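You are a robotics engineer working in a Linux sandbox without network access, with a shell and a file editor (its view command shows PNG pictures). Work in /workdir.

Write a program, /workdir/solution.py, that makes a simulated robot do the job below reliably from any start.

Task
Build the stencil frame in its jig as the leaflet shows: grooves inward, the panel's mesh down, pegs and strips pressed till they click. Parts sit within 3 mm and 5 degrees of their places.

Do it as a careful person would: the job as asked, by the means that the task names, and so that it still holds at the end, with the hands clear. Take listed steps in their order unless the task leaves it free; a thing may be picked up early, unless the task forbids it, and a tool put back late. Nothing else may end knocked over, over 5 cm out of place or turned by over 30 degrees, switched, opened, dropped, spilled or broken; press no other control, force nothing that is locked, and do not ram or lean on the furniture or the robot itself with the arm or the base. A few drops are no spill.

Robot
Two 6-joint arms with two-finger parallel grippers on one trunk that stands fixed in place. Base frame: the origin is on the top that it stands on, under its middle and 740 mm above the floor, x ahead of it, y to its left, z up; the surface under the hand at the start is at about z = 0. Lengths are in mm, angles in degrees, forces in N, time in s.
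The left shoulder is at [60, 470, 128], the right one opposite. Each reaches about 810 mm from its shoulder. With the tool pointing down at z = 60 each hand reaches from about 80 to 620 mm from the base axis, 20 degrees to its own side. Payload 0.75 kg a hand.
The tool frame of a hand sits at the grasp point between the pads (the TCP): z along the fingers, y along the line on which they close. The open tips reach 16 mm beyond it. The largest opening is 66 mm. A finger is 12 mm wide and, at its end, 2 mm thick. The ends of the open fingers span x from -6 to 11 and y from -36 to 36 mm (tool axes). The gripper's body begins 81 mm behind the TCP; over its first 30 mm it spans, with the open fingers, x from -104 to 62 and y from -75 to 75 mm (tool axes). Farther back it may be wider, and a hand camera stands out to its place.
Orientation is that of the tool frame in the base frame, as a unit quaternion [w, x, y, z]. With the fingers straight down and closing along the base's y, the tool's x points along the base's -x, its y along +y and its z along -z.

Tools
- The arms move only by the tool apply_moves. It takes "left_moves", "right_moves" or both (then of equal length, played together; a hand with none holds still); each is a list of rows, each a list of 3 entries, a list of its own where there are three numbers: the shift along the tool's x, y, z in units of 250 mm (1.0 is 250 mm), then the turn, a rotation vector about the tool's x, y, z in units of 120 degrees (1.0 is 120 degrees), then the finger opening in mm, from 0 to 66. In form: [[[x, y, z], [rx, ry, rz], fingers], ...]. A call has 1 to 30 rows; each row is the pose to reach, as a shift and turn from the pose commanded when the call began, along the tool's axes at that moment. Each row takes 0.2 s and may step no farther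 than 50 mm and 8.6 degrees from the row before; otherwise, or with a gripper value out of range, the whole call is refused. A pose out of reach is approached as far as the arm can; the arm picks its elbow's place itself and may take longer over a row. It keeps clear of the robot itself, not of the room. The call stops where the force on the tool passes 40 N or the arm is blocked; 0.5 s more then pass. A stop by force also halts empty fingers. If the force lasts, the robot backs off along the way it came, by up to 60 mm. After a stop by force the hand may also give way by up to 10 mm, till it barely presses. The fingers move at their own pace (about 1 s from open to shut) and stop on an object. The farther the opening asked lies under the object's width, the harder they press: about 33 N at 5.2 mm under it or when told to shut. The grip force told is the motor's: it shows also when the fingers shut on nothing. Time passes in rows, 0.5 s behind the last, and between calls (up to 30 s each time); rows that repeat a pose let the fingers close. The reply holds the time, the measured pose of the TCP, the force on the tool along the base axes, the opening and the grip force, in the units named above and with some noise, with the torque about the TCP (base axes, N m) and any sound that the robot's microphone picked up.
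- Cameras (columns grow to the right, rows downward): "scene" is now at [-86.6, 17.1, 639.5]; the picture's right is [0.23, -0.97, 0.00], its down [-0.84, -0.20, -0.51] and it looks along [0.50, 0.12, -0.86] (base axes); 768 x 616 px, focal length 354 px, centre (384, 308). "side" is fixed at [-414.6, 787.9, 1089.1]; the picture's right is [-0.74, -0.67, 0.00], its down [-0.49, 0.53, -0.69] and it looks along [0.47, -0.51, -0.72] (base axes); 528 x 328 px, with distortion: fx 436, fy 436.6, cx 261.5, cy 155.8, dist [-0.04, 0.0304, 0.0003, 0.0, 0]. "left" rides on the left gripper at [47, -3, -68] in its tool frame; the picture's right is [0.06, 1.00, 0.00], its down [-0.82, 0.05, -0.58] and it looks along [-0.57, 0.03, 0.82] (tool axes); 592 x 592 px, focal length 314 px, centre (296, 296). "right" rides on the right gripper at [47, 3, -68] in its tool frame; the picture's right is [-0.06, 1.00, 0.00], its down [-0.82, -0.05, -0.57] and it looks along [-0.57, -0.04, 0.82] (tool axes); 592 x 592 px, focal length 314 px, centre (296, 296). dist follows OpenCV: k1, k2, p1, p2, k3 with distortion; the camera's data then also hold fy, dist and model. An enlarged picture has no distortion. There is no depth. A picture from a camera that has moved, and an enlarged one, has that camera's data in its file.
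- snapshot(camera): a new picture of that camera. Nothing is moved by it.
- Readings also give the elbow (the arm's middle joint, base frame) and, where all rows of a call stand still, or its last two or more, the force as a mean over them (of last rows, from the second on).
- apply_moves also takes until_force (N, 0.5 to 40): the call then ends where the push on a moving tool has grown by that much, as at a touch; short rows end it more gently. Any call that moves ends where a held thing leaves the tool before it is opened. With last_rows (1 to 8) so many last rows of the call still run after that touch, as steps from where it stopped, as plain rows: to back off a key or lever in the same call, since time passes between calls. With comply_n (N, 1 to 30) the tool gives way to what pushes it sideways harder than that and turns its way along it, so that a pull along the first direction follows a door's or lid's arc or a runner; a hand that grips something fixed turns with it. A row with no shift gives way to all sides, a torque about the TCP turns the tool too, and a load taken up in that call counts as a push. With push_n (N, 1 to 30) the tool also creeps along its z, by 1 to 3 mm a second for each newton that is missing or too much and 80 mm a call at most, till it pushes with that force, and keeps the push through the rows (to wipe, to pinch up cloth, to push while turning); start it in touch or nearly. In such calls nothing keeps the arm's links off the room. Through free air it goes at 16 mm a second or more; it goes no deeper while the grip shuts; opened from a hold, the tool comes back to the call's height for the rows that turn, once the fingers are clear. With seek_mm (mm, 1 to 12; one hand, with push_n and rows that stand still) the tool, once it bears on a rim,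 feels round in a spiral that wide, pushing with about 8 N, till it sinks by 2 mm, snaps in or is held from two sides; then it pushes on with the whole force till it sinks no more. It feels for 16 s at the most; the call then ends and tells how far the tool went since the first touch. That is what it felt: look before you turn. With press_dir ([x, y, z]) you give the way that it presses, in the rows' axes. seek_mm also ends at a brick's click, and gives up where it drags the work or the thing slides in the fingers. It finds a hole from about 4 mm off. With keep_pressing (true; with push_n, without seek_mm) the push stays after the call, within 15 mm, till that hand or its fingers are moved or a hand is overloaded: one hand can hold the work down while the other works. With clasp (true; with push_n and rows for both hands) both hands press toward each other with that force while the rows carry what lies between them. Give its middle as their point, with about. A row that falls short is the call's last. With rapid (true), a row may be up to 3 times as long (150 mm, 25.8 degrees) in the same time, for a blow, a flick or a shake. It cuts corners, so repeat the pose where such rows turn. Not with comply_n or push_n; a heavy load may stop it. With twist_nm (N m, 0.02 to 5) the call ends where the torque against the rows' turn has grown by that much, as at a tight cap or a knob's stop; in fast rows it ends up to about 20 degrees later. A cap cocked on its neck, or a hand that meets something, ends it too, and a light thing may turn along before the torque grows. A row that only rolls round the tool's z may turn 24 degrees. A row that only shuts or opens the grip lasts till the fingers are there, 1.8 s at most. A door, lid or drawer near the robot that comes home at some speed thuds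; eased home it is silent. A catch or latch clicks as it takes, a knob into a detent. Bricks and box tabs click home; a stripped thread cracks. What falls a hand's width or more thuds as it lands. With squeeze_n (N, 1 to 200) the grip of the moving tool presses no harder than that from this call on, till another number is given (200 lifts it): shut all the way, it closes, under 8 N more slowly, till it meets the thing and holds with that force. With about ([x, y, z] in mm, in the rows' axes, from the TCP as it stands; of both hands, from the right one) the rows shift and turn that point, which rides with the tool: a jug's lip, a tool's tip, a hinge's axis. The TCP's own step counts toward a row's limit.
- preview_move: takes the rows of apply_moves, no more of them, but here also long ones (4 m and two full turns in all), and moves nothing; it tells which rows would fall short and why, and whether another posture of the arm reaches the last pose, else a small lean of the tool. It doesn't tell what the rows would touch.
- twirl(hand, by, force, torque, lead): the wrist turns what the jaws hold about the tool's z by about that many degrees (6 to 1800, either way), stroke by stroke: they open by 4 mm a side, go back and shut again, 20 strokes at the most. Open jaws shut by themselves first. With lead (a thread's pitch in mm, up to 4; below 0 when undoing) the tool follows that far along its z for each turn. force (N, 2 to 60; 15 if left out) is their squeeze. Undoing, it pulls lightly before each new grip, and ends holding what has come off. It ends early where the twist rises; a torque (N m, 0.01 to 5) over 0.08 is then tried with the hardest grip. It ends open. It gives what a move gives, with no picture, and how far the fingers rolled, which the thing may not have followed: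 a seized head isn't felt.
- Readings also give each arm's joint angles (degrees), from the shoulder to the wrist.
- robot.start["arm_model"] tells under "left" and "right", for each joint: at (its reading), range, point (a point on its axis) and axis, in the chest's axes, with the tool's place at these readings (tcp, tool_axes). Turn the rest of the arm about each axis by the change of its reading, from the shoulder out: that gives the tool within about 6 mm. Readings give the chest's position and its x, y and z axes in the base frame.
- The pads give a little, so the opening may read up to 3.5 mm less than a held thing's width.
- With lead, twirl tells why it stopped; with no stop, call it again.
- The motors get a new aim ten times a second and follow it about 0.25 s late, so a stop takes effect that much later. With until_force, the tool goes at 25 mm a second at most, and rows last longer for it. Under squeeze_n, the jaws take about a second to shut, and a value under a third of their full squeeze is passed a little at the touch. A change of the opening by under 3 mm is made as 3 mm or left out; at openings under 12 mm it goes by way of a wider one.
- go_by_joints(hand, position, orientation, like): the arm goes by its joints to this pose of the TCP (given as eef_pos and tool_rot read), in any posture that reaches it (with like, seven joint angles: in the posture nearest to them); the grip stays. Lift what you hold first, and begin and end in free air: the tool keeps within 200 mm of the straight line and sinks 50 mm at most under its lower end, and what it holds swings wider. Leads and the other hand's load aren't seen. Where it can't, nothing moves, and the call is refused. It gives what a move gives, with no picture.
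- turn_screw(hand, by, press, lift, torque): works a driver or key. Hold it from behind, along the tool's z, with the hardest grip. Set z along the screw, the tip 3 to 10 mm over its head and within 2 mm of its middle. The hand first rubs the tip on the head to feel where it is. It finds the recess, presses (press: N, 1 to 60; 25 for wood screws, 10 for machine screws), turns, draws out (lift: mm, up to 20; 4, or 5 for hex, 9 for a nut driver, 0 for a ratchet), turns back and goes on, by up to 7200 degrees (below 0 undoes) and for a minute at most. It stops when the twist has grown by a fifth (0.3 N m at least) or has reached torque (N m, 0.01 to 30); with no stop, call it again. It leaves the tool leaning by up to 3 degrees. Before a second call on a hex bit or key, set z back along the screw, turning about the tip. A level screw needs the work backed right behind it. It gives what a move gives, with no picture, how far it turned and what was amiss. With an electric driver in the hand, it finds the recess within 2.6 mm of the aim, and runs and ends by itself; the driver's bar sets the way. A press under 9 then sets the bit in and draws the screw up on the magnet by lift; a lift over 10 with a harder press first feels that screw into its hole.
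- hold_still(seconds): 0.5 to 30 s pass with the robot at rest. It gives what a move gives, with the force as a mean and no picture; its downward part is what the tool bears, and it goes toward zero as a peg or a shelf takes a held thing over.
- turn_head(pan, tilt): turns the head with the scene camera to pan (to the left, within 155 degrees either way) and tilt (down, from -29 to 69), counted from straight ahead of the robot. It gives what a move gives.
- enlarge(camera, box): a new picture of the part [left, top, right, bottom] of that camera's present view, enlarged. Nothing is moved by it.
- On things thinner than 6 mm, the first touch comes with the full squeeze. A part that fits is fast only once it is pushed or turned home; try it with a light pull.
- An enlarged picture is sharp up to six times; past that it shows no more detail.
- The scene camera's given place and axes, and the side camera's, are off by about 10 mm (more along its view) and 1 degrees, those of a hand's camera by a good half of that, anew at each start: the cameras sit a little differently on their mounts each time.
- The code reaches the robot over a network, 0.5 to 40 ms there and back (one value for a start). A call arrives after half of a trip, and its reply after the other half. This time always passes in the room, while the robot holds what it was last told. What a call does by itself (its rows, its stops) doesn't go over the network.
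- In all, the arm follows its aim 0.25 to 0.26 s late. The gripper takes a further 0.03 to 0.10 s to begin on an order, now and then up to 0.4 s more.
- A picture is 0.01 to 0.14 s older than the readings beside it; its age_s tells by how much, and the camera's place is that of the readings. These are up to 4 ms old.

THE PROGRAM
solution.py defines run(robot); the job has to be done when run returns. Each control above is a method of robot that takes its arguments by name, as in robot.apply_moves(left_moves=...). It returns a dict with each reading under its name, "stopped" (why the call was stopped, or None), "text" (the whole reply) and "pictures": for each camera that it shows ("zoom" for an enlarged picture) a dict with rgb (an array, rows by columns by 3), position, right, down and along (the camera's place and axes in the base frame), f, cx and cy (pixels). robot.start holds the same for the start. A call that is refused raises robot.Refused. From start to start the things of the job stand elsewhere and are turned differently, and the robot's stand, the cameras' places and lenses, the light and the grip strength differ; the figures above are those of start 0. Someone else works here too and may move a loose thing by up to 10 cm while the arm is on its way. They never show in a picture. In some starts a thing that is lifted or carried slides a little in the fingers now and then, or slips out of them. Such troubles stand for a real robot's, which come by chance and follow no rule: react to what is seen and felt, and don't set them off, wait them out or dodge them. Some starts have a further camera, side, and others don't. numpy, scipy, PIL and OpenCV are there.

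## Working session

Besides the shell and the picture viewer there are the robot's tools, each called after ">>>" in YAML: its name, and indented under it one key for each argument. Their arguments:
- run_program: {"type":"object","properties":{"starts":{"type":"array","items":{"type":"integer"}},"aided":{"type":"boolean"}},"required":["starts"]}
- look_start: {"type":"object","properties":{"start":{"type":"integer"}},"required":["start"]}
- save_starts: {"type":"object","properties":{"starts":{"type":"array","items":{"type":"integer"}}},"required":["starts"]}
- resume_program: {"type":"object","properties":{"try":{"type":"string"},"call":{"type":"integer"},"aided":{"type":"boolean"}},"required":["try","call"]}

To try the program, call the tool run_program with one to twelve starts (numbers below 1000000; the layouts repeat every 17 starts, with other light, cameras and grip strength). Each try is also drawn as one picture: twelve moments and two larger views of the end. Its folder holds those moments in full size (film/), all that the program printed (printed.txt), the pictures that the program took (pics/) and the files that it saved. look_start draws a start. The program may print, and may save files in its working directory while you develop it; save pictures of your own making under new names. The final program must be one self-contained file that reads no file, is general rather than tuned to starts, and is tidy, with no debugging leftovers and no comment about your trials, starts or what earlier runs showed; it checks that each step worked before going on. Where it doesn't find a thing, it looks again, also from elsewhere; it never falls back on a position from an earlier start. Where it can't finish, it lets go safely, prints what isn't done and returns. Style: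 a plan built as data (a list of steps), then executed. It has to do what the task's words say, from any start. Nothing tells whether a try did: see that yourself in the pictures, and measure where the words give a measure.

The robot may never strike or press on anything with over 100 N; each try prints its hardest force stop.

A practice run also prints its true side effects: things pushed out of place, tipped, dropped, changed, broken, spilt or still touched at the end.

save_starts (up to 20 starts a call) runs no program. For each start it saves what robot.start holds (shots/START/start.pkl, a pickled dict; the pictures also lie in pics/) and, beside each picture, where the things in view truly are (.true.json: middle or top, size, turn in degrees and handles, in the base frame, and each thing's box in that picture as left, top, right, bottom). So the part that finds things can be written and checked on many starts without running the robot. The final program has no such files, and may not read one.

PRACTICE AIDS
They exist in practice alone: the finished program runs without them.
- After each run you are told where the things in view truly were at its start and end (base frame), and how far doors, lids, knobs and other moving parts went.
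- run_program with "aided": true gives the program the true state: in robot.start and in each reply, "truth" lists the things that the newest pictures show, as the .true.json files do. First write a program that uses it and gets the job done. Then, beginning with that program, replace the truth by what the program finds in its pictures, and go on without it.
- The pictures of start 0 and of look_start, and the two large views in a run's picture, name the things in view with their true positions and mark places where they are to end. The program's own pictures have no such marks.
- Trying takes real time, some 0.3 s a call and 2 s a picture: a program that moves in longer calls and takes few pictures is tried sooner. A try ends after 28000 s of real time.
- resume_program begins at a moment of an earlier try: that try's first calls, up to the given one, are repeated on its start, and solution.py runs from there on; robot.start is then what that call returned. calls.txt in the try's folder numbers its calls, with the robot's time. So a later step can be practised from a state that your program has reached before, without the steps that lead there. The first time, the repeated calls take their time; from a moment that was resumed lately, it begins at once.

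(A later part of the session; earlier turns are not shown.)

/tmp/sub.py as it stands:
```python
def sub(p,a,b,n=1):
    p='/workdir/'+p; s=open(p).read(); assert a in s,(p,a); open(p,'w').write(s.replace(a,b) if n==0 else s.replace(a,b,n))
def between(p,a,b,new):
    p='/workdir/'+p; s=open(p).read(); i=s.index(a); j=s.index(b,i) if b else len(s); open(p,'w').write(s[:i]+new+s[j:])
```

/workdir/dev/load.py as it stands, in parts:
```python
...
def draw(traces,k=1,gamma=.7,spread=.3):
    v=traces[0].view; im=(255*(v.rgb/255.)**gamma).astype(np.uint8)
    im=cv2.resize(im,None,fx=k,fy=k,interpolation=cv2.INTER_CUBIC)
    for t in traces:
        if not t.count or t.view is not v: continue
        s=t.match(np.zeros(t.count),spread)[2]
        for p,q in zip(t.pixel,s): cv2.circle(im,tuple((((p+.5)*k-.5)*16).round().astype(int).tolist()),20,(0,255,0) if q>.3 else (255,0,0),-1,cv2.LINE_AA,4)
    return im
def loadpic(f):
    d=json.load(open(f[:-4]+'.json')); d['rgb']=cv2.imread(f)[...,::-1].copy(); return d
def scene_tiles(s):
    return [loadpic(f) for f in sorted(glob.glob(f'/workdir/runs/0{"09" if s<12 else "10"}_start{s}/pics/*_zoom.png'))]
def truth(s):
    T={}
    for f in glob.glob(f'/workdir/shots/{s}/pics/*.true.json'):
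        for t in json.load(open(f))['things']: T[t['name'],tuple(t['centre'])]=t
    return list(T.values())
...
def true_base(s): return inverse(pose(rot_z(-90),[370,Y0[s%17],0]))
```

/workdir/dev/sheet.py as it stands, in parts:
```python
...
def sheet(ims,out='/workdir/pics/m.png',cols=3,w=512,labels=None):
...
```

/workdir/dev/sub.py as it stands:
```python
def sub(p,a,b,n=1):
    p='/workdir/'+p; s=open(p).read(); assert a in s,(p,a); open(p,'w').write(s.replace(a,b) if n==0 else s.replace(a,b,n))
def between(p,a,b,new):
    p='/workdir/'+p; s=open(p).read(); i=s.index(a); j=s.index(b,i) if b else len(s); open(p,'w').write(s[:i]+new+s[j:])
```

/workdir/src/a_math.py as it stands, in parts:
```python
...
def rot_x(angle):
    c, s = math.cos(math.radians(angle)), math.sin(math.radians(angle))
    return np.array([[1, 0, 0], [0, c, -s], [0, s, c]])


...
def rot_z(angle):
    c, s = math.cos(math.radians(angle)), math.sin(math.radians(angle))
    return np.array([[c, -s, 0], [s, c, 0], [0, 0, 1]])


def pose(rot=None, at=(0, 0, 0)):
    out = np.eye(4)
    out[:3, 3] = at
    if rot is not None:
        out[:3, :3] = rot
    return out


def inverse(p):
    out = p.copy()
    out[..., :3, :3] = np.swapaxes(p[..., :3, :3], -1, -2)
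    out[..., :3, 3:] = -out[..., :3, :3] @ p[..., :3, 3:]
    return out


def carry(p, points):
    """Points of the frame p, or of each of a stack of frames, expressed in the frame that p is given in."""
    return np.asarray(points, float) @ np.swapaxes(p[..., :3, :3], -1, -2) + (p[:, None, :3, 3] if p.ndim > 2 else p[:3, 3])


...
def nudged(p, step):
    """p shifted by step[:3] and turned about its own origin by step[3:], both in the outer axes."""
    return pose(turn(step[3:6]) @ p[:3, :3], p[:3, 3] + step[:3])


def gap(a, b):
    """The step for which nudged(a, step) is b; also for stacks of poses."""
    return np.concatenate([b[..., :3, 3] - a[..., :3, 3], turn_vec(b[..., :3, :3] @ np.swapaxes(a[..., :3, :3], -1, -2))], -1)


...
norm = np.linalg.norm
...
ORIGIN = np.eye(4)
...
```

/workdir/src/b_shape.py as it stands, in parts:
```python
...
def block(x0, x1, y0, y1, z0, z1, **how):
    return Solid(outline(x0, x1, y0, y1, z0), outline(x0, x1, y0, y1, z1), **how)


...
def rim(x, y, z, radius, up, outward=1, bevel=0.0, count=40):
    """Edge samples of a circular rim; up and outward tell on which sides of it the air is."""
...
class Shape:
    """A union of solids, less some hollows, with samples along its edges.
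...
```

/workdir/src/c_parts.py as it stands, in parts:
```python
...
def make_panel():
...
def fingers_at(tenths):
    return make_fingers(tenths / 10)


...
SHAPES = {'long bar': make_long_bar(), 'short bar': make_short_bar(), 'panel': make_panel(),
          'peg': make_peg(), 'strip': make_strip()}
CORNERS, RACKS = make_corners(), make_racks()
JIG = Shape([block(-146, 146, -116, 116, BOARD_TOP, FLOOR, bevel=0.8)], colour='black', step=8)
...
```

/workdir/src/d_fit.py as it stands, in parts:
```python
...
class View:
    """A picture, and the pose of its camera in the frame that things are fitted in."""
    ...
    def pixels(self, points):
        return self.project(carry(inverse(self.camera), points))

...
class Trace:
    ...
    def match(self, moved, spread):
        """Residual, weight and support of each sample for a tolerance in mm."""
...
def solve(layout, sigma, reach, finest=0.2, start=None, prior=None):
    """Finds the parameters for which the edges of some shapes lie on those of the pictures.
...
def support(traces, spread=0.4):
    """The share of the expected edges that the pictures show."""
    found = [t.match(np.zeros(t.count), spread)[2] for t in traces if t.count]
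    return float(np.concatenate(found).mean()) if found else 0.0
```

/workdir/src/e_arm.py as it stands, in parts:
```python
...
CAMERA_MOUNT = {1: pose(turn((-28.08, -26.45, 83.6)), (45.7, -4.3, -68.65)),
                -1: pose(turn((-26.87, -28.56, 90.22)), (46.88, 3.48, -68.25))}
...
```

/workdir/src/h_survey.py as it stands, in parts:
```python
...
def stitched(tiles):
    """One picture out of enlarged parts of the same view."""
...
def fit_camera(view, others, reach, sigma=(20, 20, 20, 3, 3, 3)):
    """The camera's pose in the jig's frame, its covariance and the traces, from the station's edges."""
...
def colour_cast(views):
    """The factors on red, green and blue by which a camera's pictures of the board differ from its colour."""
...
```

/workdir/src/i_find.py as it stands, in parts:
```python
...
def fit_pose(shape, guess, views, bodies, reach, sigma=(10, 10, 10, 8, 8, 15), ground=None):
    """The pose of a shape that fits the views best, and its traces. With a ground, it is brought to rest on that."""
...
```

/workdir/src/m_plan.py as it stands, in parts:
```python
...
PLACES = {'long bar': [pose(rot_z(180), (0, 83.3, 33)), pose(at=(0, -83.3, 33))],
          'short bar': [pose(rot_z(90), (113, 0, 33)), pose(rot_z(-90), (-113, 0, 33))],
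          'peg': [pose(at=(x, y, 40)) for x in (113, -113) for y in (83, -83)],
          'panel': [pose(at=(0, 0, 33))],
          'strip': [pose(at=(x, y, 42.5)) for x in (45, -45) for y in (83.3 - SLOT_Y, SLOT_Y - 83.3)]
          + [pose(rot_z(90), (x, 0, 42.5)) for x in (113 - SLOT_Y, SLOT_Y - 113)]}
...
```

View /workdir/pics/m.png

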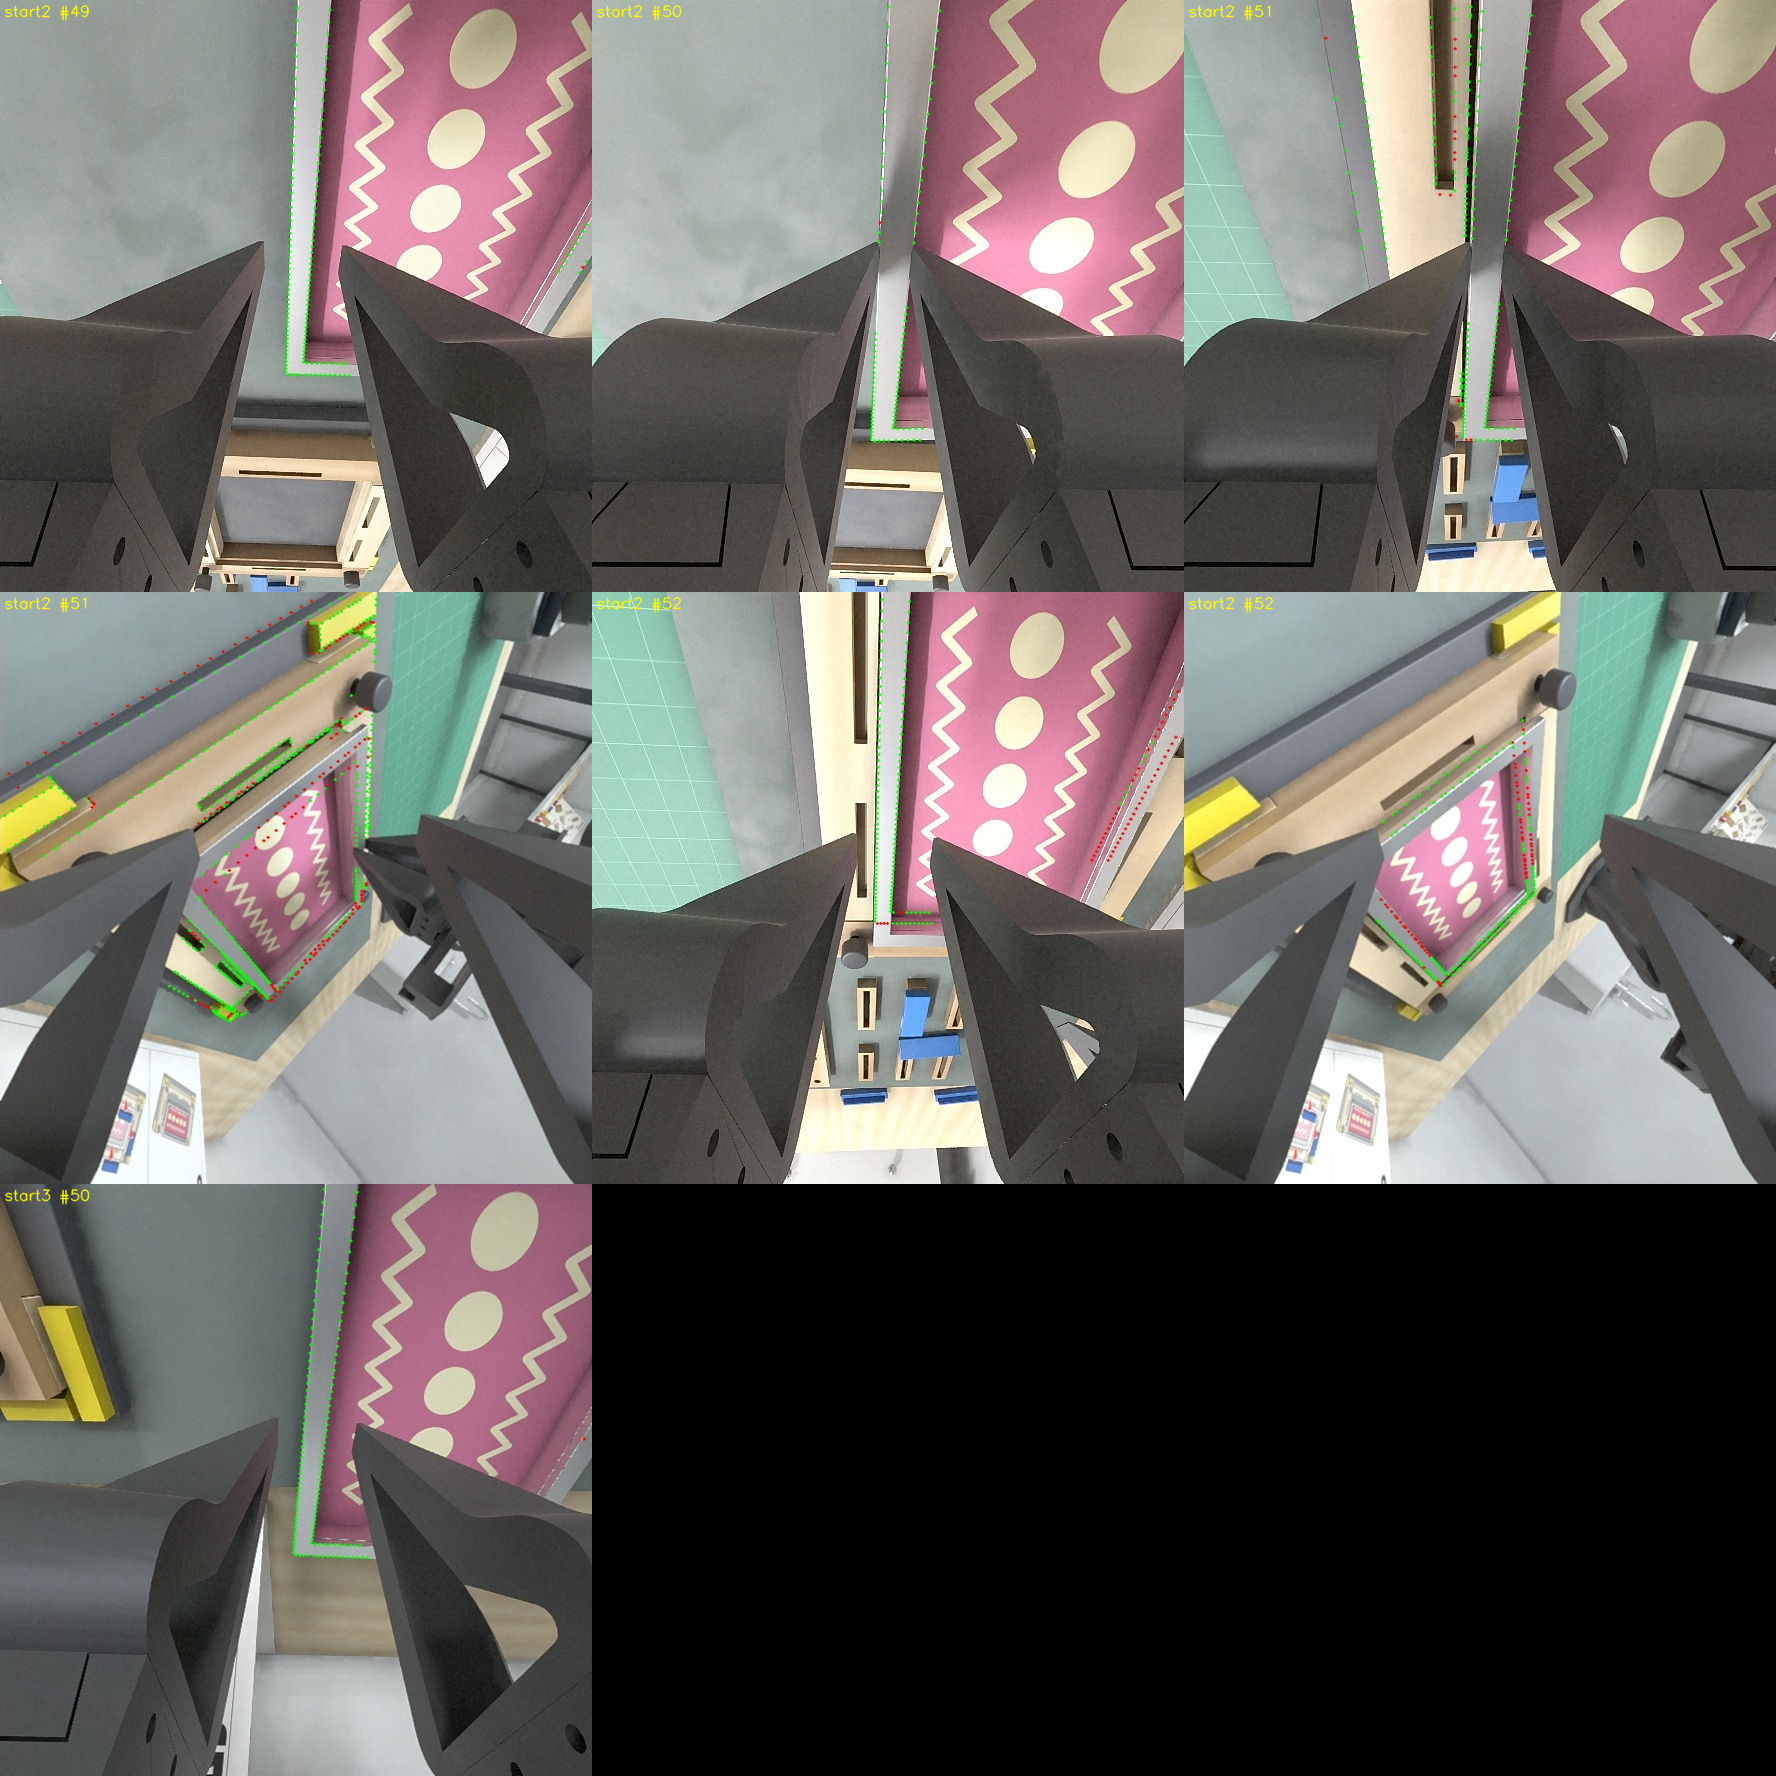

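```bash
cd /workdir && cat dev/t_survey.py dev/sheet.py; python3 - <<'E'
import sys; sys.path.insert(0,'dev')
from load import *
for t in truth(2): print(t)
E
```

```text
import sys; sys.path.insert(0,'/workdir/dev')
from load import *
ST=pickle.load(open('/workdir/dev/station.pkl','rb'))
kinds=sys.argv[1].split(',') if sys.argv[1]!='all' else ['long bar','short bar','panel','strip','peg']
ims=[];lab=[];err={}
G0=Terrain().plus([(s,ORIGIN) for s in STATION]).grown(-3)
for s in map(int,sys.argv[2:]) if sys.argv[2:] else range(17):
    p=stitched(scene_tiles(s)); base,cam=ST[s]; v=View(p,cam); cam=fit_camera(v,[],1.5)[0]; v=View(p,cam,tint=colour_cast([v])); B=true_base(s)
    scenery=[(x,ORIGIN) for x in (CORNERS,RACKS,JIG,BACKDROP)]+[(PEDESTALS,base)]
    known=[]; T=[]
    for ks in (['long bar','short bar','panel'],['strip'],['peg']):
        t0=time.time(); known+=search(v,[k for k in ks if k in kinds],known,G0,scenery); T.append(round(time.time()-t0,1))
    for k in kinds:
        f=[p for p in known if p.kind==k]; used=[]
        for t in truth(s):
            if KIND.get(t['name'])!=k: continue
            c=carry(B,t['centre']); m=min(f,key=lambda p:norm(p.pose[:3,3]-c),default=None)
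            d=m.pose[:3,3]-c if m else np.ones(3)*99; tilt=angle_between(m.pose[:3,2],UP) if m else 0
            bad=norm(d)>6 or abs(tilt-t['tilt'])>12
            if norm(d)<30: used.append(m)
            if not bad: err.setdefault(k,[]).append(np.r_[d,tilt-t['tilt'],m.score])
            else:
                print('  ',s,k,c.round(),t['tilt'],'err',d.round(1),round(tilt),m and round(m.score,2))
                q=v.pixels(c).astype(int); r=int(SHAPES[k].radius*v.scale*1.3)+20
                tr=fit_pose(m.shape,m.pose,[v],[],.3,sigma=[.01]*6)[1] if m else None
                im=draw(tr) if tr else v.rgb
                ims.append(np.pad(im,((r,r),(r,r),(0,0)))[max(q[1],0):max(q[1],0)+2*r,q[0]:q[0]+2*r]); lab.append(f'{s} {k} {t["tilt"]}')
        for m in f:
            if m not in used: print('  ',s,k,'FALSE',m.pose[:3,3].round(),round(m.score,2))
    print(s,T,end='; ')
print()
for k,e in err.items(): e=np.array(e); print(k,len(e),'mean',e.mean(0),'sd',e.std(0),'min score',np.sort(e[:,4])[:3])
if ims: sheet(ims[:24],cols=6,w=260,labels=lab)
import pickle,sys,numpy as np,cv2
def sheet(ims,out='/workdir/pics/m.png',cols=3,w=512,labels=None):
    rows=(len(ims)+cols-1)//cols
    hs=[int(i.shape[0]*w/i.shape[1]) for i in ims]; H=max(hs)
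    W=np.zeros((rows*H,cols*w,3),np.uint8)
    for k,i in enumerate(ims):
        t=cv2.resize(np.ascontiguousarray(i),(w,hs[k]),interpolation=cv2.INTER_AREA)
        if labels: cv2.putText(t,str(labels[k]),(4,16),0,.5,(255,255,0),1,cv2.LINE_AA)
        W[k//cols*H:k//cols*H+hs[k],k%cols*w:k%cols*w+w]=t
    cv2.imwrite(out,W[...,::-1])
def pics(run): return [l for l in pickle.load(open(f'/workdir/runs/{run}/log.pkl','rb')) if l['kind']=='pic']
{'name': 'long frame bar', 'centre': [235.0, 380.0, 19.0], 'size': [260.0, 34.0, 20.0], 'yaw': -90.0, 'tilt': 0, 'foot_top_z': [9.0, 29.0]}
{'name': 'short frame bar', 'centre': [448.0, -215.0, 19.0], 'size': [200.0, 34.0, 20.0], 'yaw': -90.0, 'tilt': 0, 'foot_top_z': [9.0, 29.0], 'box': [182, 293, 196, 318]}
{'name': 'long frame bar', 'centre': [299.0, 380.0, 19.0], 'size': [260.0, 34.0, 20.0], 'yaw': -90.0, 'tilt': 0, 'foot_top_z': [9.0, 29.0], 'box': [554, 145, 592, 187]}
{'name': 'short frame bar', 'centre': [598.0, -252.0, 10.0], 'size': [200.0, 34.0, 20.0], 'yaw': -123.0, 'tilt': 0, 'foot_top_z': [0.0, 20.0], 'box': [76, 357, 190, 415]}
{'name': 'stencil panel', 'centre': [440.0, 380.0, 19.0], 'size': [199.0, 139.0, 20.0], 'yaw': -90.0, 'tilt': 0, 'foot_top_z': [9.0, 29.0], 'box': [537, 242, 592, 312]}
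{'name': 'corner peg', 'centre': [210.0, -134.0, 18.0], 'size': [18.0, 18.0, 30.0], 'yaw': -85.0, 'tilt': 92, 'foot_top_z': [9.0, 28.0], 'box': [83, 29, 130, 60]}
{'name': 'corner peg', 'centre': [205.0, -340.0, 18.0], 'size': [18.0, 18.0, 30.0], 'yaw': 59.0, 'tilt': 92, 'foot_top_z': [9.0, 28.0]}
{'name': 'corner peg', 'centre': [393.0, -101.0, 18.0], 'size': [18.0, 18.0, 30.0], 'yaw': -49.0, 'tilt': 92, 'foot_top_z': [9.0, 28.0], 'box': [198, 249, 208, 268]}
{'name': 'corner peg', 'centre': [262.0, -234.0, 18.0], 'size': [18.0, 18.0, 30.0], 'yaw': -77.0, 'tilt': 92, 'foot_top_z': [9.0, 28.0], 'box': [0, 112, 34, 138]}
{'name': 'locking strip', 'centre': [159.0, -167.0, 9.0], 'size': [68.0, 23.0, 17.0], 'yaw': -62.0, 'tilt': 0, 'foot_top_z': [0.0, 17.0]}
{'name': 'locking strip', 'centre': [293.0, -391.0, 9.0], 'size': [68.0, 23.0, 17.0], 'yaw': 7.0, 'tilt': 180, 'foot_top_z': [0.0, 17.0]}
{'name': 'locking strip', 'centre': [342.0, -155.0, 21.0], 'size': [68.0, 23.0, 17.0], 'yaw': -90.0, 'tilt': 0, 'foot_top_z': [12.0, 29.0], 'box': [91, 203, 169, 228]}
{'name': 'locking strip', 'centre': [366.0, -228.0, 17.0], 'size': [68.0, 23.0, 17.0], 'yaw': 7.0, 'tilt': 40, 'foot_top_z': [3.0, 31.0], 'box': [42, 201, 100, 269]}
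{'name': 'locking strip', 'centre': [170.0, -252.0, 9.0], 'size': [68.0, 23.0, 17.0], 'yaw': 130.0, 'tilt': 0, 'foot_top_z': [0.0, 17.0]}
{'name': 'locking strip', 'centre': [432.0, -396.0, 9.0], 'size': [68.0, 23.0, 17.0], 'yaw': 12.0, 'tilt': 180, 'foot_top_z': [0.0, 17.0]}
{'name': 'frame jig', 'centre': [370.0, 80.0, 21.0], 'size': [292.0, 232.0, 23.0], 'yaw': -90.0, 'tilt': 0, 'foot_top_z': [9.0, 32.0], 'box': [206, 108, 573, 333]}
```

```bash
cd /workdir && python3 - <<'E'
import sys; sys.path.insert(0,'dev')
from load import *
ST=pickle.load(open('/workdir/dev/station.pkl','rb'))
ims=[];lab=[];R=[]
for s in range(17):
    p=stitched(scene_tiles(s)); base,cam=ST[s]; v=View(p,cam); cam=fit_camera(v,[],1.5)[0]; v=View(p,cam,tint=colour_cast([v])); B=true_base(s)
    t=[t for t in truth(s) if t['name']=='stencil panel'][0]
    at=B@pose(rot_z(t['yaw']),t['centre'])
    g=np.stack(np.meshgrid(np.arange(-105,105,.25)+.125,-(np.arange(-75,75,.25)+.125)),-1)
    P=np.concatenate([g,np.full(g.shape[:2]+(1,),-9.)],-1)
    px=v.pixels(carry(at,P.reshape(-1,3))).reshape(g.shape).astype(np.float32)
    im=cv2.remap(v.rgb,px[...,0],px[...,1],cv2.INTER_CUBIC); ims.append(im); lab.append(f"{s} {t['centre']} {t['yaw']} {t['tilt']}")
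pickle.dump(ims,open('dev/panelrect.pkl','wb'))
sheet(ims,cols=5,w=330,labels=lab)
E
```

```text
(no output)
```

View /workdir/pics/m.png

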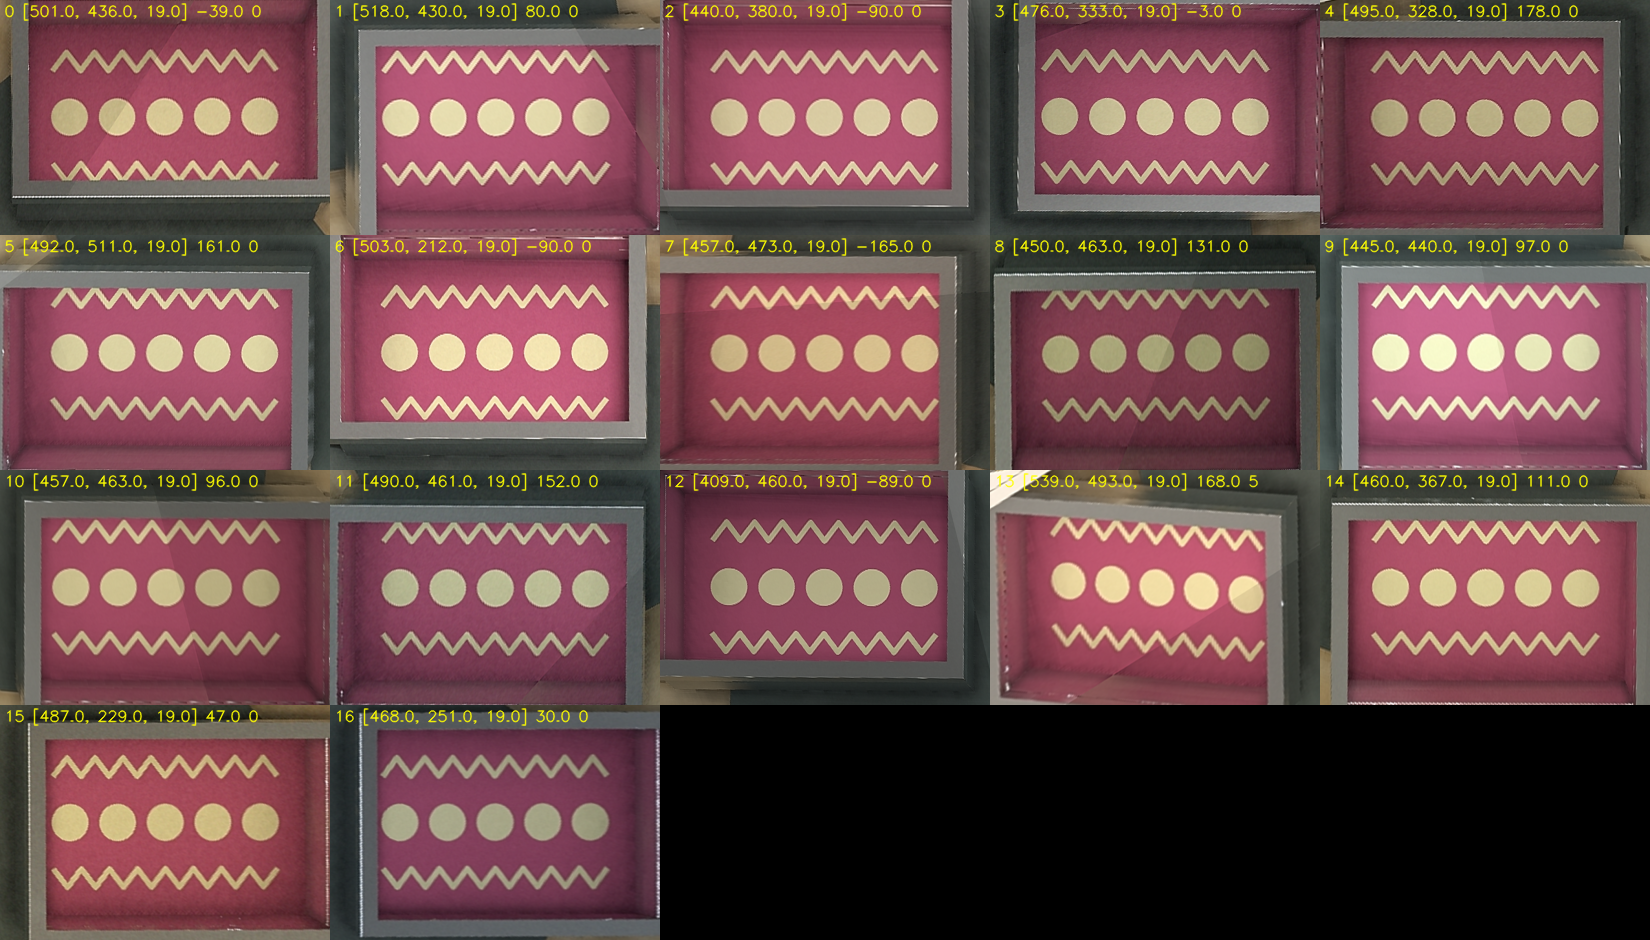

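```bash
cd /workdir && python3 - <<'E'
import sys; sys.path.insert(0,'dev')
from load import *
ST=pickle.load(open('/workdir/dev/station.pkl','rb'))
A=[];b=[];rad=[];pit=[]
for s in range(17):
    if s==13: continue
    p=stitched(scene_tiles(s)); base,cam=ST[s]; v=View(p,cam); cam=fit_camera(v,[],1.5)[0]; v=View(p,cam,tint=colour_cast([v])); B=true_base(s)
    t=[t for t in truth(s) if t['name']=='stencil panel'][0]
    at0=B@pose(rot_z(t['yaw']),t['centre'])
    at,tr=fit_pose(SHAPES['panel'],at0,[v],[],2,sigma=(3,3,.001,.001,.001,2))
    g=np.stack(np.meshgrid(np.arange(-80,80,.125)+.0625,(np.arange(-18,18,.125)+.0625)),-1)
    P=np.concatenate([g,np.full(g.shape[:2]+(1,),-9.)],-1)
    px=v.pixels(carry(at,P.reshape(-1,3))).reshape(g.shape).astype(np.float32)
    im=cv2.remap(v.rgb,px[...,0],px[...,1],cv2.INTER_CUBIC).astype(float)[...,1]
    cs=[]
    for x in (-30,0,30):
        r=norm(g-(x,0),axis=-1); hi=np.median(im[r<8]); lo=np.median(im[(r>13.5)&(r<15)]); m=(im>(hi+lo)/2)&(r<14.5)
        cs.append(g[m].mean(0)); rad.append(math.sqrt(m.sum()/64/math.pi))
    cs=np.array(cs); pit.append((cs[2,0]-cs[0,0])/2)
    e=inverse(at)@v.camera; d=e[:2,3]/(e[2,3]+9)
    A+=list(d); b+=list(cs.mean(0))
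    print(s,gap(at0,at).round(2),round(support(tr),2),cs.mean(0),d,round(pit[-1],2),np.round(rad[-3:],2))
A=np.array(A);b=np.array(b);k=A@b/(A@A);print('dz',-k,'res',np.std(b-k*A),np.mean(pit),np.mean(rad))
E
```

```text
0 [ 0.22 -0.73 -0.   -0.    0.    0.21] 0.58 [0.23 1.09] [-0.28 -1.1 ] 30.25 [11.7  11.78 11.74]
1 [ 0.16 -0.62 -0.   -0.   -0.    0.28] 0.74 [ 0.79 -0.61] [-0.83  0.81] 30.28 [11.75 11.8  11.75]
2 [ 0.22 -0.77 -0.   -0.   -0.   -0.03] 0.79 [-0.59  0.76] [ 0.58 -0.79] 30.27 [11.76 11.81 11.76]
3 [ 0.08 -0.57 -0.   -0.   -0.   -0.23] 0.84 [0.64 0.59] [-0.83 -0.6 ] 30.33 [11.74 11.78 11.74]
4 [ 0.11 -0.73 -0.   -0.   -0.   -0.05] 0.74 [-0.78 -0.52] [0.88 0.51] 30.29 [11.74 11.78 11.73]
5 [ 0.54 -0.35 -0.   -0.   -0.   -0.37] 0.65 [-0.42 -0.99] [0.58 1.05] 30.26 [11.74 11.79 11.75]
6 [ 0.37 -0.75 -0.   -0.   -0.    0.07] 0.66 [-0.57  0.87] [ 0.33 -0.89] 30.26 [11.75 11.77 11.74]
7 [ 0.18 -0.8  -0.    0.   -0.   -0.04] 0.61 [-1.07 -0.5 ] [1.02 0.52] 30.31 [11.78 11.83 11.78]
8 [ 0.27 -0.92 -0.    0.    0.    0.46] 0.61 [ 0.07 -1.4 ] [0.01 1.1 ] 30.28 [11.77 11.77 11.77]
9 [ 0.12 -0.87 -0.   -0.   -0.   -0.02] 0.64 [ 0.55 -0.94] [-0.57  0.89] 30.28 [11.79 11.81 11.77]
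10 [ 0.1  -0.85 -0.    0.   -0.   -0.16] 0.63 [ 0.63 -0.89] [-0.67  0.9 ] 30.29 [11.79 11.81 11.78]
11 [ 0.25 -0.77 -0.   -0.    0.   -0.43] 0.59 [-0.3  -1.06] [0.44 1.03] 30.3 [11.75 11.79 11.74]
12 [ 0.17 -0.55 -0.   -0.   -0.   -0.42] 0.71 [-0.67  0.66] [ 0.72 -0.75] 30.29 [11.72 11.76 11.73]
14 [ 0.18 -0.93 -0.    0.   -0.   -0.29] 0.55 [ 0.28 -1.11] [-0.23  0.98] 30.26 [11.77 11.81 11.76]
15 [ 0.17 -0.81 -0.   -0.    0.    0.23] 0.63 [ 0.84 -0.37] [-0.84  0.41] 30.3 [11.8  11.82 11.79]
16 [-0.28  0.   -0.   -0.   -0.    0.19] 0.63 [-0.08 -0.02] [-0.91  0.08] 30.28 [11.8  11.86 11.83]
dz 0.9377246384381076 res 0.19070080627243916 30.283458654215654 11.7721087481492
```

```bash
cd /workdir && python3 - <<'E'
import sys; sys.path.insert(0,'dev')
from load import *
ST=pickle.load(open('/workdir/dev/station.pkl','rb'))
S=make_panel(); S.edges=np.vstack([rim(30.26*i,0,-9,11.78,1,0) for i in range(-2,3)])
ims=[];lab=[]
for s in (2,3,6,16,8,9):
    p=stitched(scene_tiles(s)); base,cam=ST[s]; v=View(p,cam); cam=fit_camera(v,[],1.5)[0]; v=View(p,cam,tint=colour_cast([v])); B=true_base(s)
    t=[t for t in truth(s) if t['name']=='stencil panel'][0]
    at0=B@pose(rot_z(t['yaw']),t['centre'])
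    at,tr=fit_pose(S,at0,[v],[],2,sigma=(3,3,.001,.001,.001,2))
    e=(inverse(at)@v.camera)[:3,3]
    out=[]
    for ax,sg,lo in ((0,1,89),(0,-1,89),(1,1,59),(1,-1,59)):
        u=np.arange(lo-8,lo+19,.05); w=np.arange(-40,40,.5)
        P=np.zeros((len(w),len(u),3)); P[...,ax]=sg*u; P[...,1-ax]=w[:,None]; P[...,2]=10
        px=v.pixels(carry(at,P.reshape(-1,3))).reshape(P.shape[:2]+(2,)).astype(np.float32)
        im=cv2.remap(v.rgb,px[...,0],px[...,1],cv2.INTER_CUBIC)
        prof=im.astype(float).mean(0); g=norm(np.gradient(prof,axis=0),axis=1)
        pk=[(round(u[i]-lo,2),round(g[i]*20)) for i in range(10,len(u)-10) if g[i]==g[i-10:i+11].max() and g[i]*20>8]
        k=(sg*e[ax]-lo-5)/(e[2]-10)
        print(s,ax,sg,'view slope %.2f'%k,[(float(a),int(b)) for a,b in pk])
        im=(255*(im/255.)**.7).astype(np.uint8)
        for m in (0,10.5): im[:25,int((8+m)/.05)]=(255,255,0)
        ims.append(im); lab.append(f'{s} {ax} slope {k:.2f}')
    print(s,gap(at0,at).round(2),round(support(tr),2))
sheet(ims,cols=4,w=400,labels=lab)
E
```

```text
2 0 1 view slope 0.45 [(-5.7, 8), (-3.65, 9), (-2.4, 10), (0.65, 141), (11.0, 269), (14.55, 27)]
2 0 -1 view slope -0.75 [(-4.15, 77), (-3.35, 69), (-0.65, 111), (9.85, 159)]
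2 1 1 view slope -0.92 [(-5.5, 36), (-4.65, 32), (-3.7, 22), (-0.7, 58), (0.6, 25), (8.45, 32), (9.7, 113), (11.15, 23), (16.5, 153)]
2 1 -1 view slope 0.71 [(-6.3, 17), (-4.05, 19), (-2.3, 40), (0.85, 39), (10.15, 59), (11.2, 150), (12.3, 29), (13.9, 20)]
2 [-0.37 -0.01 -0.    0.   -0.    0.03] 0.99
3 0 1 view slope -1.02 [(-5.7, 38), (-4.9, 39), (-4.2, 32), (-0.1, 154), (0.95, 44), (9.9, 132)]
3 0 -1 view slope 0.70 [(-6.5, 9), (-5.0, 13), (-4.35, 14), (-3.25, 31), (0.95, 158), (11.3, 141), (14.05, 39)]
3 1 1 view slope -0.72 [(-6.15, 8), (-3.9, 110), (-0.55, 244), (9.85, 268)]
3 1 -1 view slope 0.51 [(-6.2, 35), (-2.4, 9), (0.7, 236), (11.05, 428), (13.0, 37), (14.35, 12), (15.8, 47)]
3 [-0.49  0.09  0.    0.   -0.   -0.23] 0.99
6 0 1 view slope 0.19 [(-6.75, 11), (-4.5, 16), (-2.6, 28), (0.25, 311), (10.6, 100), (11.45, 148)]
6 0 -1 view slope -0.49 [(-6.6, 16), (-2.65, 68), (-2.05, 61), (-0.3, 158), (9.95, 125), (12.45, 10), (13.15, 11), (15.6, 9)]
6 1 1 view slope -1.02 [(-5.75, 198), (-4.8, 166), (-1.1, 199), (-0.15, 140), (9.65, 25)]
6 1 -1 view slope 0.81 [(-4.5, 18), (-3.0, 22), (-0.4, 39), (0.85, 69), (10.6, 181), (11.4, 357), (14.45, 32)]
6 [-0.2   0.12 -0.   -0.   -0.    0.12] 0.99
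16 0 1 view slope -1.08 [(-6.25, 170), (-4.75, 167), (-1.3, 181), (0.1, 161), (2.15, 14), (9.75, 14)]
16 0 -1 view slope 0.78 [(-2.0, 25), (0.8, 38), (8.95, 21), (10.35, 246), (11.5, 284), (14.4, 19)]
16 1 1 view slope -0.02 [(-0.05, 63), (10.5, 97), (14.45, 9), (16.35, 9)]
16 1 -1 view slope -0.19 [(-7.3, 10), (-5.8, 9), (-3.25, 12), (-0.05, 85), (10.4, 80)]
16 [-0.23 -0.06  0.    0.    0.    0.19] 1.01
8 0 1 view slope -0.14 [(-2.45, 51), (-0.0, 140), (10.5, 53)]
8 0 -1 view slope -0.16 [(-2.75, 34), (0.25, 191), (10.5, 195)]
8 1 1 view slope 1.03 [(-7.4, 12), (-0.1, 14), (1.35, 21), (10.9, 323), (11.9, 383), (13.2, 38), (15.6, 21)]
8 1 -1 view slope -1.24 [(-6.8, 243), (-5.6, 244), (-1.25, 265), (-0.0, 235), (1.25, 32), (9.6, 22)]
8 [-0.72  0.08 -0.    0.   -0.    0.52] 0.98
9 0 1 view slope -0.74 [(-4.05, 43), (-3.35, 34), (-0.55, 103), (9.95, 54)]
9 0 -1 view slope 0.44 [(-4.45, 8), (-3.35, 9), (-2.7, 9), (0.65, 162), (11.0, 255), (14.45, 43)]
9 1 1 view slope 0.81 [(-3.8, 20), (-2.55, 20), (-0.5, 38), (0.85, 39), (10.55, 77), (11.45, 171), (14.45, 43)]
9 1 -1 view slope -1.02 [(-5.85, 72), (-4.8, 51), (-1.05, 92), (0.05, 60), (8.45, 14), (9.6, 81), (10.9, 24), (12.0, 16), (13.9, 15), (15.65, 10), (16.7, 12)]
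9 [-0.55  0.    0.    0.    0.    0.03] 0.99
```

View /workdir/pics/m.png

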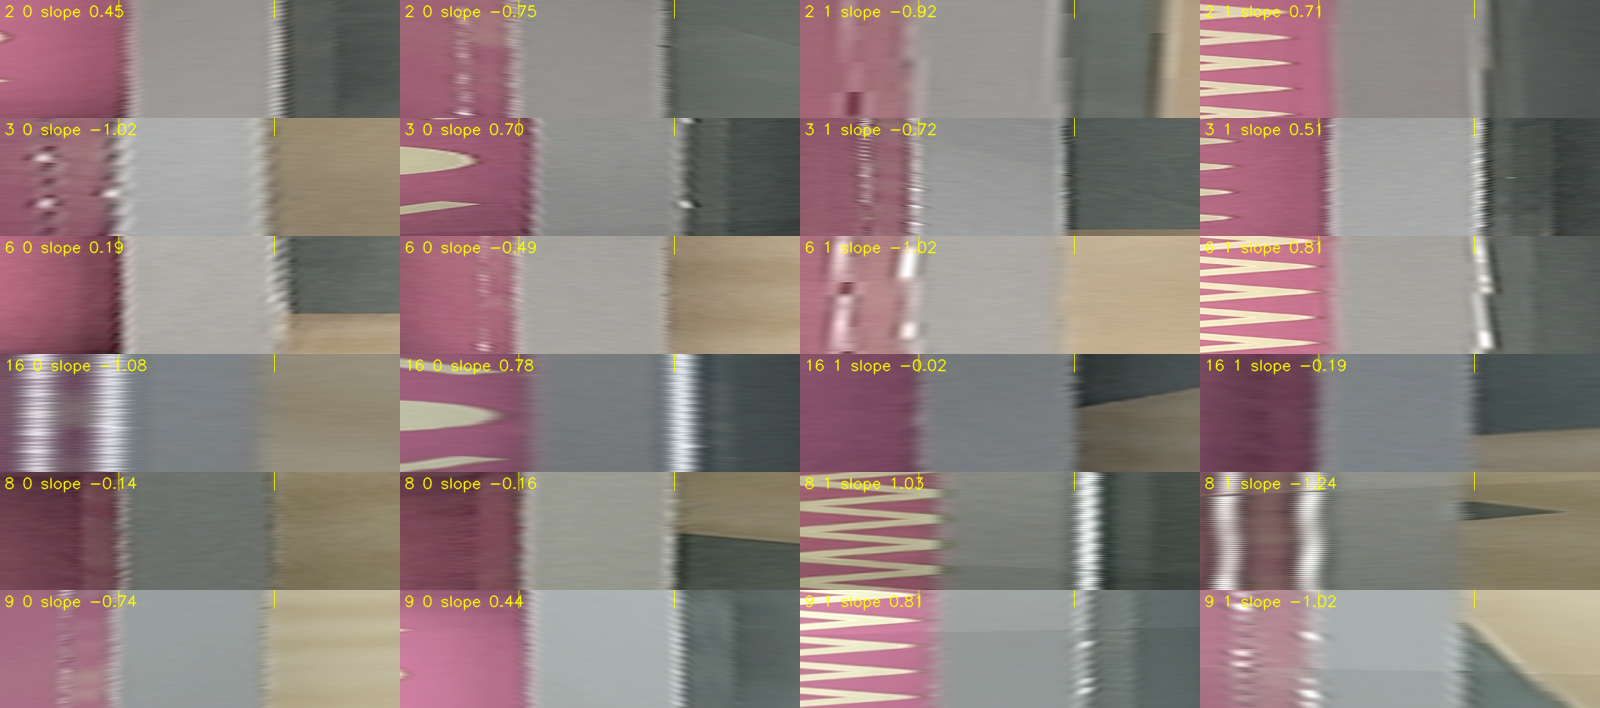

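```bash
cd /workdir && cat > /tmp/pf.py <<'E'
import sys; sys.path.insert(0,'/workdir/dev')
from load import *
ST=pickle.load(open('/workdir/dev/station.pkl','rb'))
def mk(z,bev,inn):
    def ring(x, y, z0, z1, **h):
        return [block(-x, x, 59+inn, y, z0, z1,**h), block(-x, x, -y, -59-inn, z0, z1,**h),
                block(89+inn, x, -59-inn, 59+inn, z0, z1,**h), block(-x, -89-inn, -59-inn, 59+inn, z0, z1,**h)]
    s=Shape(ring(99.5,69.5,6,10,bevel=bev)+ring(95,65,-10,6)+[block(-89.5,89.5,-59.5,59.5,-10,z)],step=3)
    s.edges=np.vstack([s.edges[s.edges[:,2]>9]]+[rim(30.26*i,0,z,11.78,1,0,count=24) for i in range(-2,3)]); return s
V=[]
for s in (0,1,2,3,4,6,8,9,16):
    p=stitched(scene_tiles(s)); base,cam=ST[s]; v=View(p,cam); cam=fit_camera(v,[],1.5)[0]; v=View(p,cam,tint=colour_cast([v])); B=true_base(s)
    t=[t for t in truth(s) if t['name']=='stencil panel'][0]
    V.append((v,B@pose(rot_z(t['yaw']),t['centre'])))
for z,bev,inn in [(-9,0,.4),(-8,0,0),(-8.4,.5,0),(-8.2,.5,0),(-8.6,.5,0),(-8.4,.8,0),(-8.6,.8,0),(-8.8,.8,0),(-8.4,.5,.2),(-8.6,.8,.2),(-8.8,1.,0),(-9,1.,0)]:
    S=mk(z,bev,inn); G=[];sc=[];sc2=[]
    for v,a0 in V:
        at,tr=fit_pose(S,a0,[v],[],2); G.append(gap(a0,at)); sc.append(support(tr))
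        t=tr[0]; m=t.contour&(t.point[:,2]>5); r,w,b=t.match(np.zeros(t.count),.5); sc2.append(np.sqrt(np.mean((r/t.scale)[m&(b>.3)]**2)))
    G=np.array(G); print(z,bev,inn,G.mean(0),G.std(0),round(np.mean(sc),3),round(np.mean(sc2),3))
E
OMP_NUM_THREADS=1 python3 /tmp/pf.py
```

```text
-9 0 0.4 [-1.4   1.66 -2.35  0.17  0.09  0.11] [0.33 0.48 0.65 0.1  0.1  0.24] 0.727 0.199
-8 0 0 [-0.03 -0.43 -0.46  0.09  0.04  0.11] [0.12 0.23 0.29 0.04 0.02 0.21] 0.872 0.118
-8.4 0.5 0 [-0.17 -0.26 -0.3   0.11  0.06  0.11] [0.08 0.21 0.26 0.02 0.02 0.21] 0.816 0.082
-8.2 0.5 0 [-0.02 -0.48 -0.12  0.09  0.04  0.1 ] [0.12 0.24 0.3  0.02 0.04 0.21] 0.826 0.098
-8.6 0.5 0 [-0.32 -0.02 -0.5   0.14  0.08  0.11] [0.09 0.22 0.27 0.03 0.02 0.22] 0.799 0.082
-8.4 0.8 0 [-0.03 -0.47  0.06  0.07  0.03  0.11] [0.12 0.26 0.31 0.03 0.02 0.21] 0.781 0.108
-8.6 0.8 0 [-0.2  -0.21 -0.15  0.09  0.04  0.11] [0.09 0.22 0.27 0.05 0.03 0.21] 0.773 0.101
-8.8 0.8 0 [-0.38  0.05 -0.37  0.12  0.06  0.11] [0.12 0.23 0.29 0.05 0.05 0.22] 0.757 0.107
-8.4 0.5 0.2 [-0.45  0.17 -0.71  0.06  0.03  0.1 ] [0.12 0.27 0.32 0.05 0.02 0.21] 0.768 0.102
-8.6 0.8 0.2 [-0.46  0.17 -0.5   0.06  0.    0.1 ] [0.17 0.3  0.34 0.05 0.04 0.21] 0.728 0.117
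-8.8 1.0 0 [-1.34  1.39 -1.76  0.23  0.04  0.09] [0.61 0.85 0.9  0.08 0.24 0.3 ] 0.993 nan
-9 1.0 0 [-1.35  1.41 -1.59  0.23  0.04  0.09] [0.62 0.86 0.91 0.09 0.25 0.3 ] 0.993 nan
numpy/_core/fromnumeric.py:3860: RuntimeWarning: Mean of empty slice.
  return _methods._mean(a, axis=axis, dtype=dtype,
numpy/_core/_methods.py:144: RuntimeWarning: invalid value encountered in scalar divide
  ret = ret.dtype.type(ret / rcount)
```

```bash
cd /workdir && python3 - <<'E'
import sys; sys.path.insert(0,'dev')
from sub import *
between('src/c_parts.py','def make_panel','def make_peg','''def make_panel():
    def ring(x, y, z0, z1, **how):
        return [block(-x, x, 59, y, z0, z1, **how), block(-x, x, -y, -59, z0, z1, **how),
                block(89, x, -59, 59, z0, z1, **how), block(-x, -89, -59, 59, z0, z1, **how)]
    shape = Shape(ring(99.5, 69.5, 5.5, 10, bevel=0.5) + ring(95, 65, -10, 5.5) + [block(-89, 89, -59, 59, -10, -8.4)], step=3)
    printed_dots = [rim(30.26 * i, 0, -8.4, 11.78, 1, 0, count=30) for i in range(-2, 3)]
    shape.edges = np.vstack([shape.edges[shape.edges[:, 2] > 9]] + printed_dots)       # the walls mirror their surroundings
    return shape


''')
E
ls runs/017_start2/pics/*.png | sed 's/.*\///' | tr '\n' ' ' | cut -c700-; grep -n "snapshot\|enlarge" runs/017_start2/calls.txt | tail -22 | cut -c1-120
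```

```text
71_left.png 179_right.png 180_left.png 186_right.png 193_right.png 200_right.png 201_left.png 209_left.png 210_right.png 218_left.png 219_right.png 224_left.png 225_right.png 234_left.png 235_right.png 238_right.png 244_right.png 249_right.png 250_zoom.png 258_right.png 259_left.png 271_left.png 278_right.png 287_right.png 293_right.png 294_left.png 302_left.png 303_right.png 311_left.png 312_zoom.png 320_left.png 321_right.png 334_left.png 338_right.png 348_right.png 353_right.png 354_left.png 361_left.png 362_right.png 369_left.png 371_zoom.png 380_left.png 381_right.png 391_left.png 397_right.png 404_right.png 408_right.png 409_left.png 418_left.png 419_right.png 429_left.png 430_zoom.png 444_left.png 445_right.png 459_right.png 464_left.png 476_left.png 481_left.png 482_right.png 490_left.png 491_right.png 495_right.png 503_right.png 507_right.png 521_right.png 531_right.png 540_right.png 548_right.png 562_right.png 
364:364 621.0 s snapshot
372:372 631.7 s snapshot
373:373 631.7 s snapshot
382:382 661.5 s snapshot
383:383 661.6 s enlarge
397:397 678.9 s snapshot
398:398 679.0 s snapshot
411:411 702.4 s snapshot
416:416 713.7 s snapshot
428:428 728.0 s snapshot
432:432 738.2 s snapshot
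433:433 738.3 s snapshot
441:441 748.1 s snapshot
442:442 748.1 s snapshot
446:446 759.0 s snapshot
454:454 769.1 s snapshot
457:457 774.2 s snapshot
471:471 790.4 s snapshot
481:481 802.1 s snapshot
490:490 812.7 s snapshot
497:497 821.2 s snapshot
511:511 837.8 s snapshot
```

```bash
cd /workdir && cat > /tmp/p2.py <<'E'
import sys; sys.path.insert(0,'/workdir/dev')
from load import *
B=true_base(2); S=SHAPES['panel']; ims=[]
bars=[(SHAPES[k],a) for k in ('long bar','short bar') for a in PLACES[k]]
for n,z in (('482_right',22),('491_right',8)):
    p=loadpic(f'/workdir/runs/017_start2/pics/{n}.png'); v=View(p); v.camera=B@v.told
    v.hiding=[(fingers_at(660),inverse(CAMERA_MOUNT[-1]),3)]
    best=None
    rng=np.random.default_rng(0); c0=v.camera
    for i in range(25):
        v.camera=nudged(c0,rng.normal(0,1,6)*(5,5,5,2,2,2))
        def layout(x):
            b=inverse(nudged(v.camera,x)); th=[(CORNERS,ORIGIN),(JIG,ORIGIN)]+bars
            se=[(s,b@a,.5) for s,a in th]
            return [(v,se[i][0],se[i][1],se[:i]+se[i+1:]+v.hiding) for i in range(len(se))]
        x,_,tr=solve(layout,(10,10,10,3,3,3),8); sc=support(tr)
        if best is None or sc>best[0]: best=sc,nudged(v.camera,x)
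    v.camera=best[1]; print('cam',best[0],gap(c0,v.camera))
    fits=[]
    for r in (-8,-4,0,4,8):
        at,tr=fit_pose(S,pose(rot_x(r),(0,0,33+z)),[v],bars,8); fits.append((support(tr),at,tr)); print(r,round(support(tr),2),gap(PLACES['panel'][0],at))
    ims.append(draw(max(fits,key=lambda f:f[0])[2],k=2)[100:900,:900])
sheet(ims,cols=2,w=800)
E
OMP_NUM_THREADS=1 python3 /tmp/p2.py
```

```text
cam 0.3071572301035458 [ 1.6   5.5   2.81 -0.8  -0.7  -0.68]
-8 0.75 [ 4.53  0.15 19.86  0.03 -0.92  0.06]
-4 0.75 [ 4.53  0.15 19.86  0.03 -0.92  0.06]
0 0.75 [ 4.53  0.15 19.87  0.04 -0.92  0.06]
4 0.75 [ 4.54  0.15 19.87  0.04 -0.93  0.06]
8 0.75 [ 4.54  0.15 19.87  0.04 -0.93  0.06]
cam 0.4556370922897446 [ 0.56  5.22  1.92 -0.98 -0.55 -0.8 ]
-8 0.78 [ 6.08 -0.65  7.99  0.43 -4.86  0.02]
-4 0.78 [ 6.08 -0.65  7.99  0.43 -4.87  0.03]
0 0.78 [ 6.08 -0.65  7.99  0.43 -4.86  0.02]
4 0.77 [ 5.94 -0.67  7.87  0.37 -4.81  0.  ]
8 0.36 [ 9.99  1.01 11.63  5.69 -1.34 -0.49]
```

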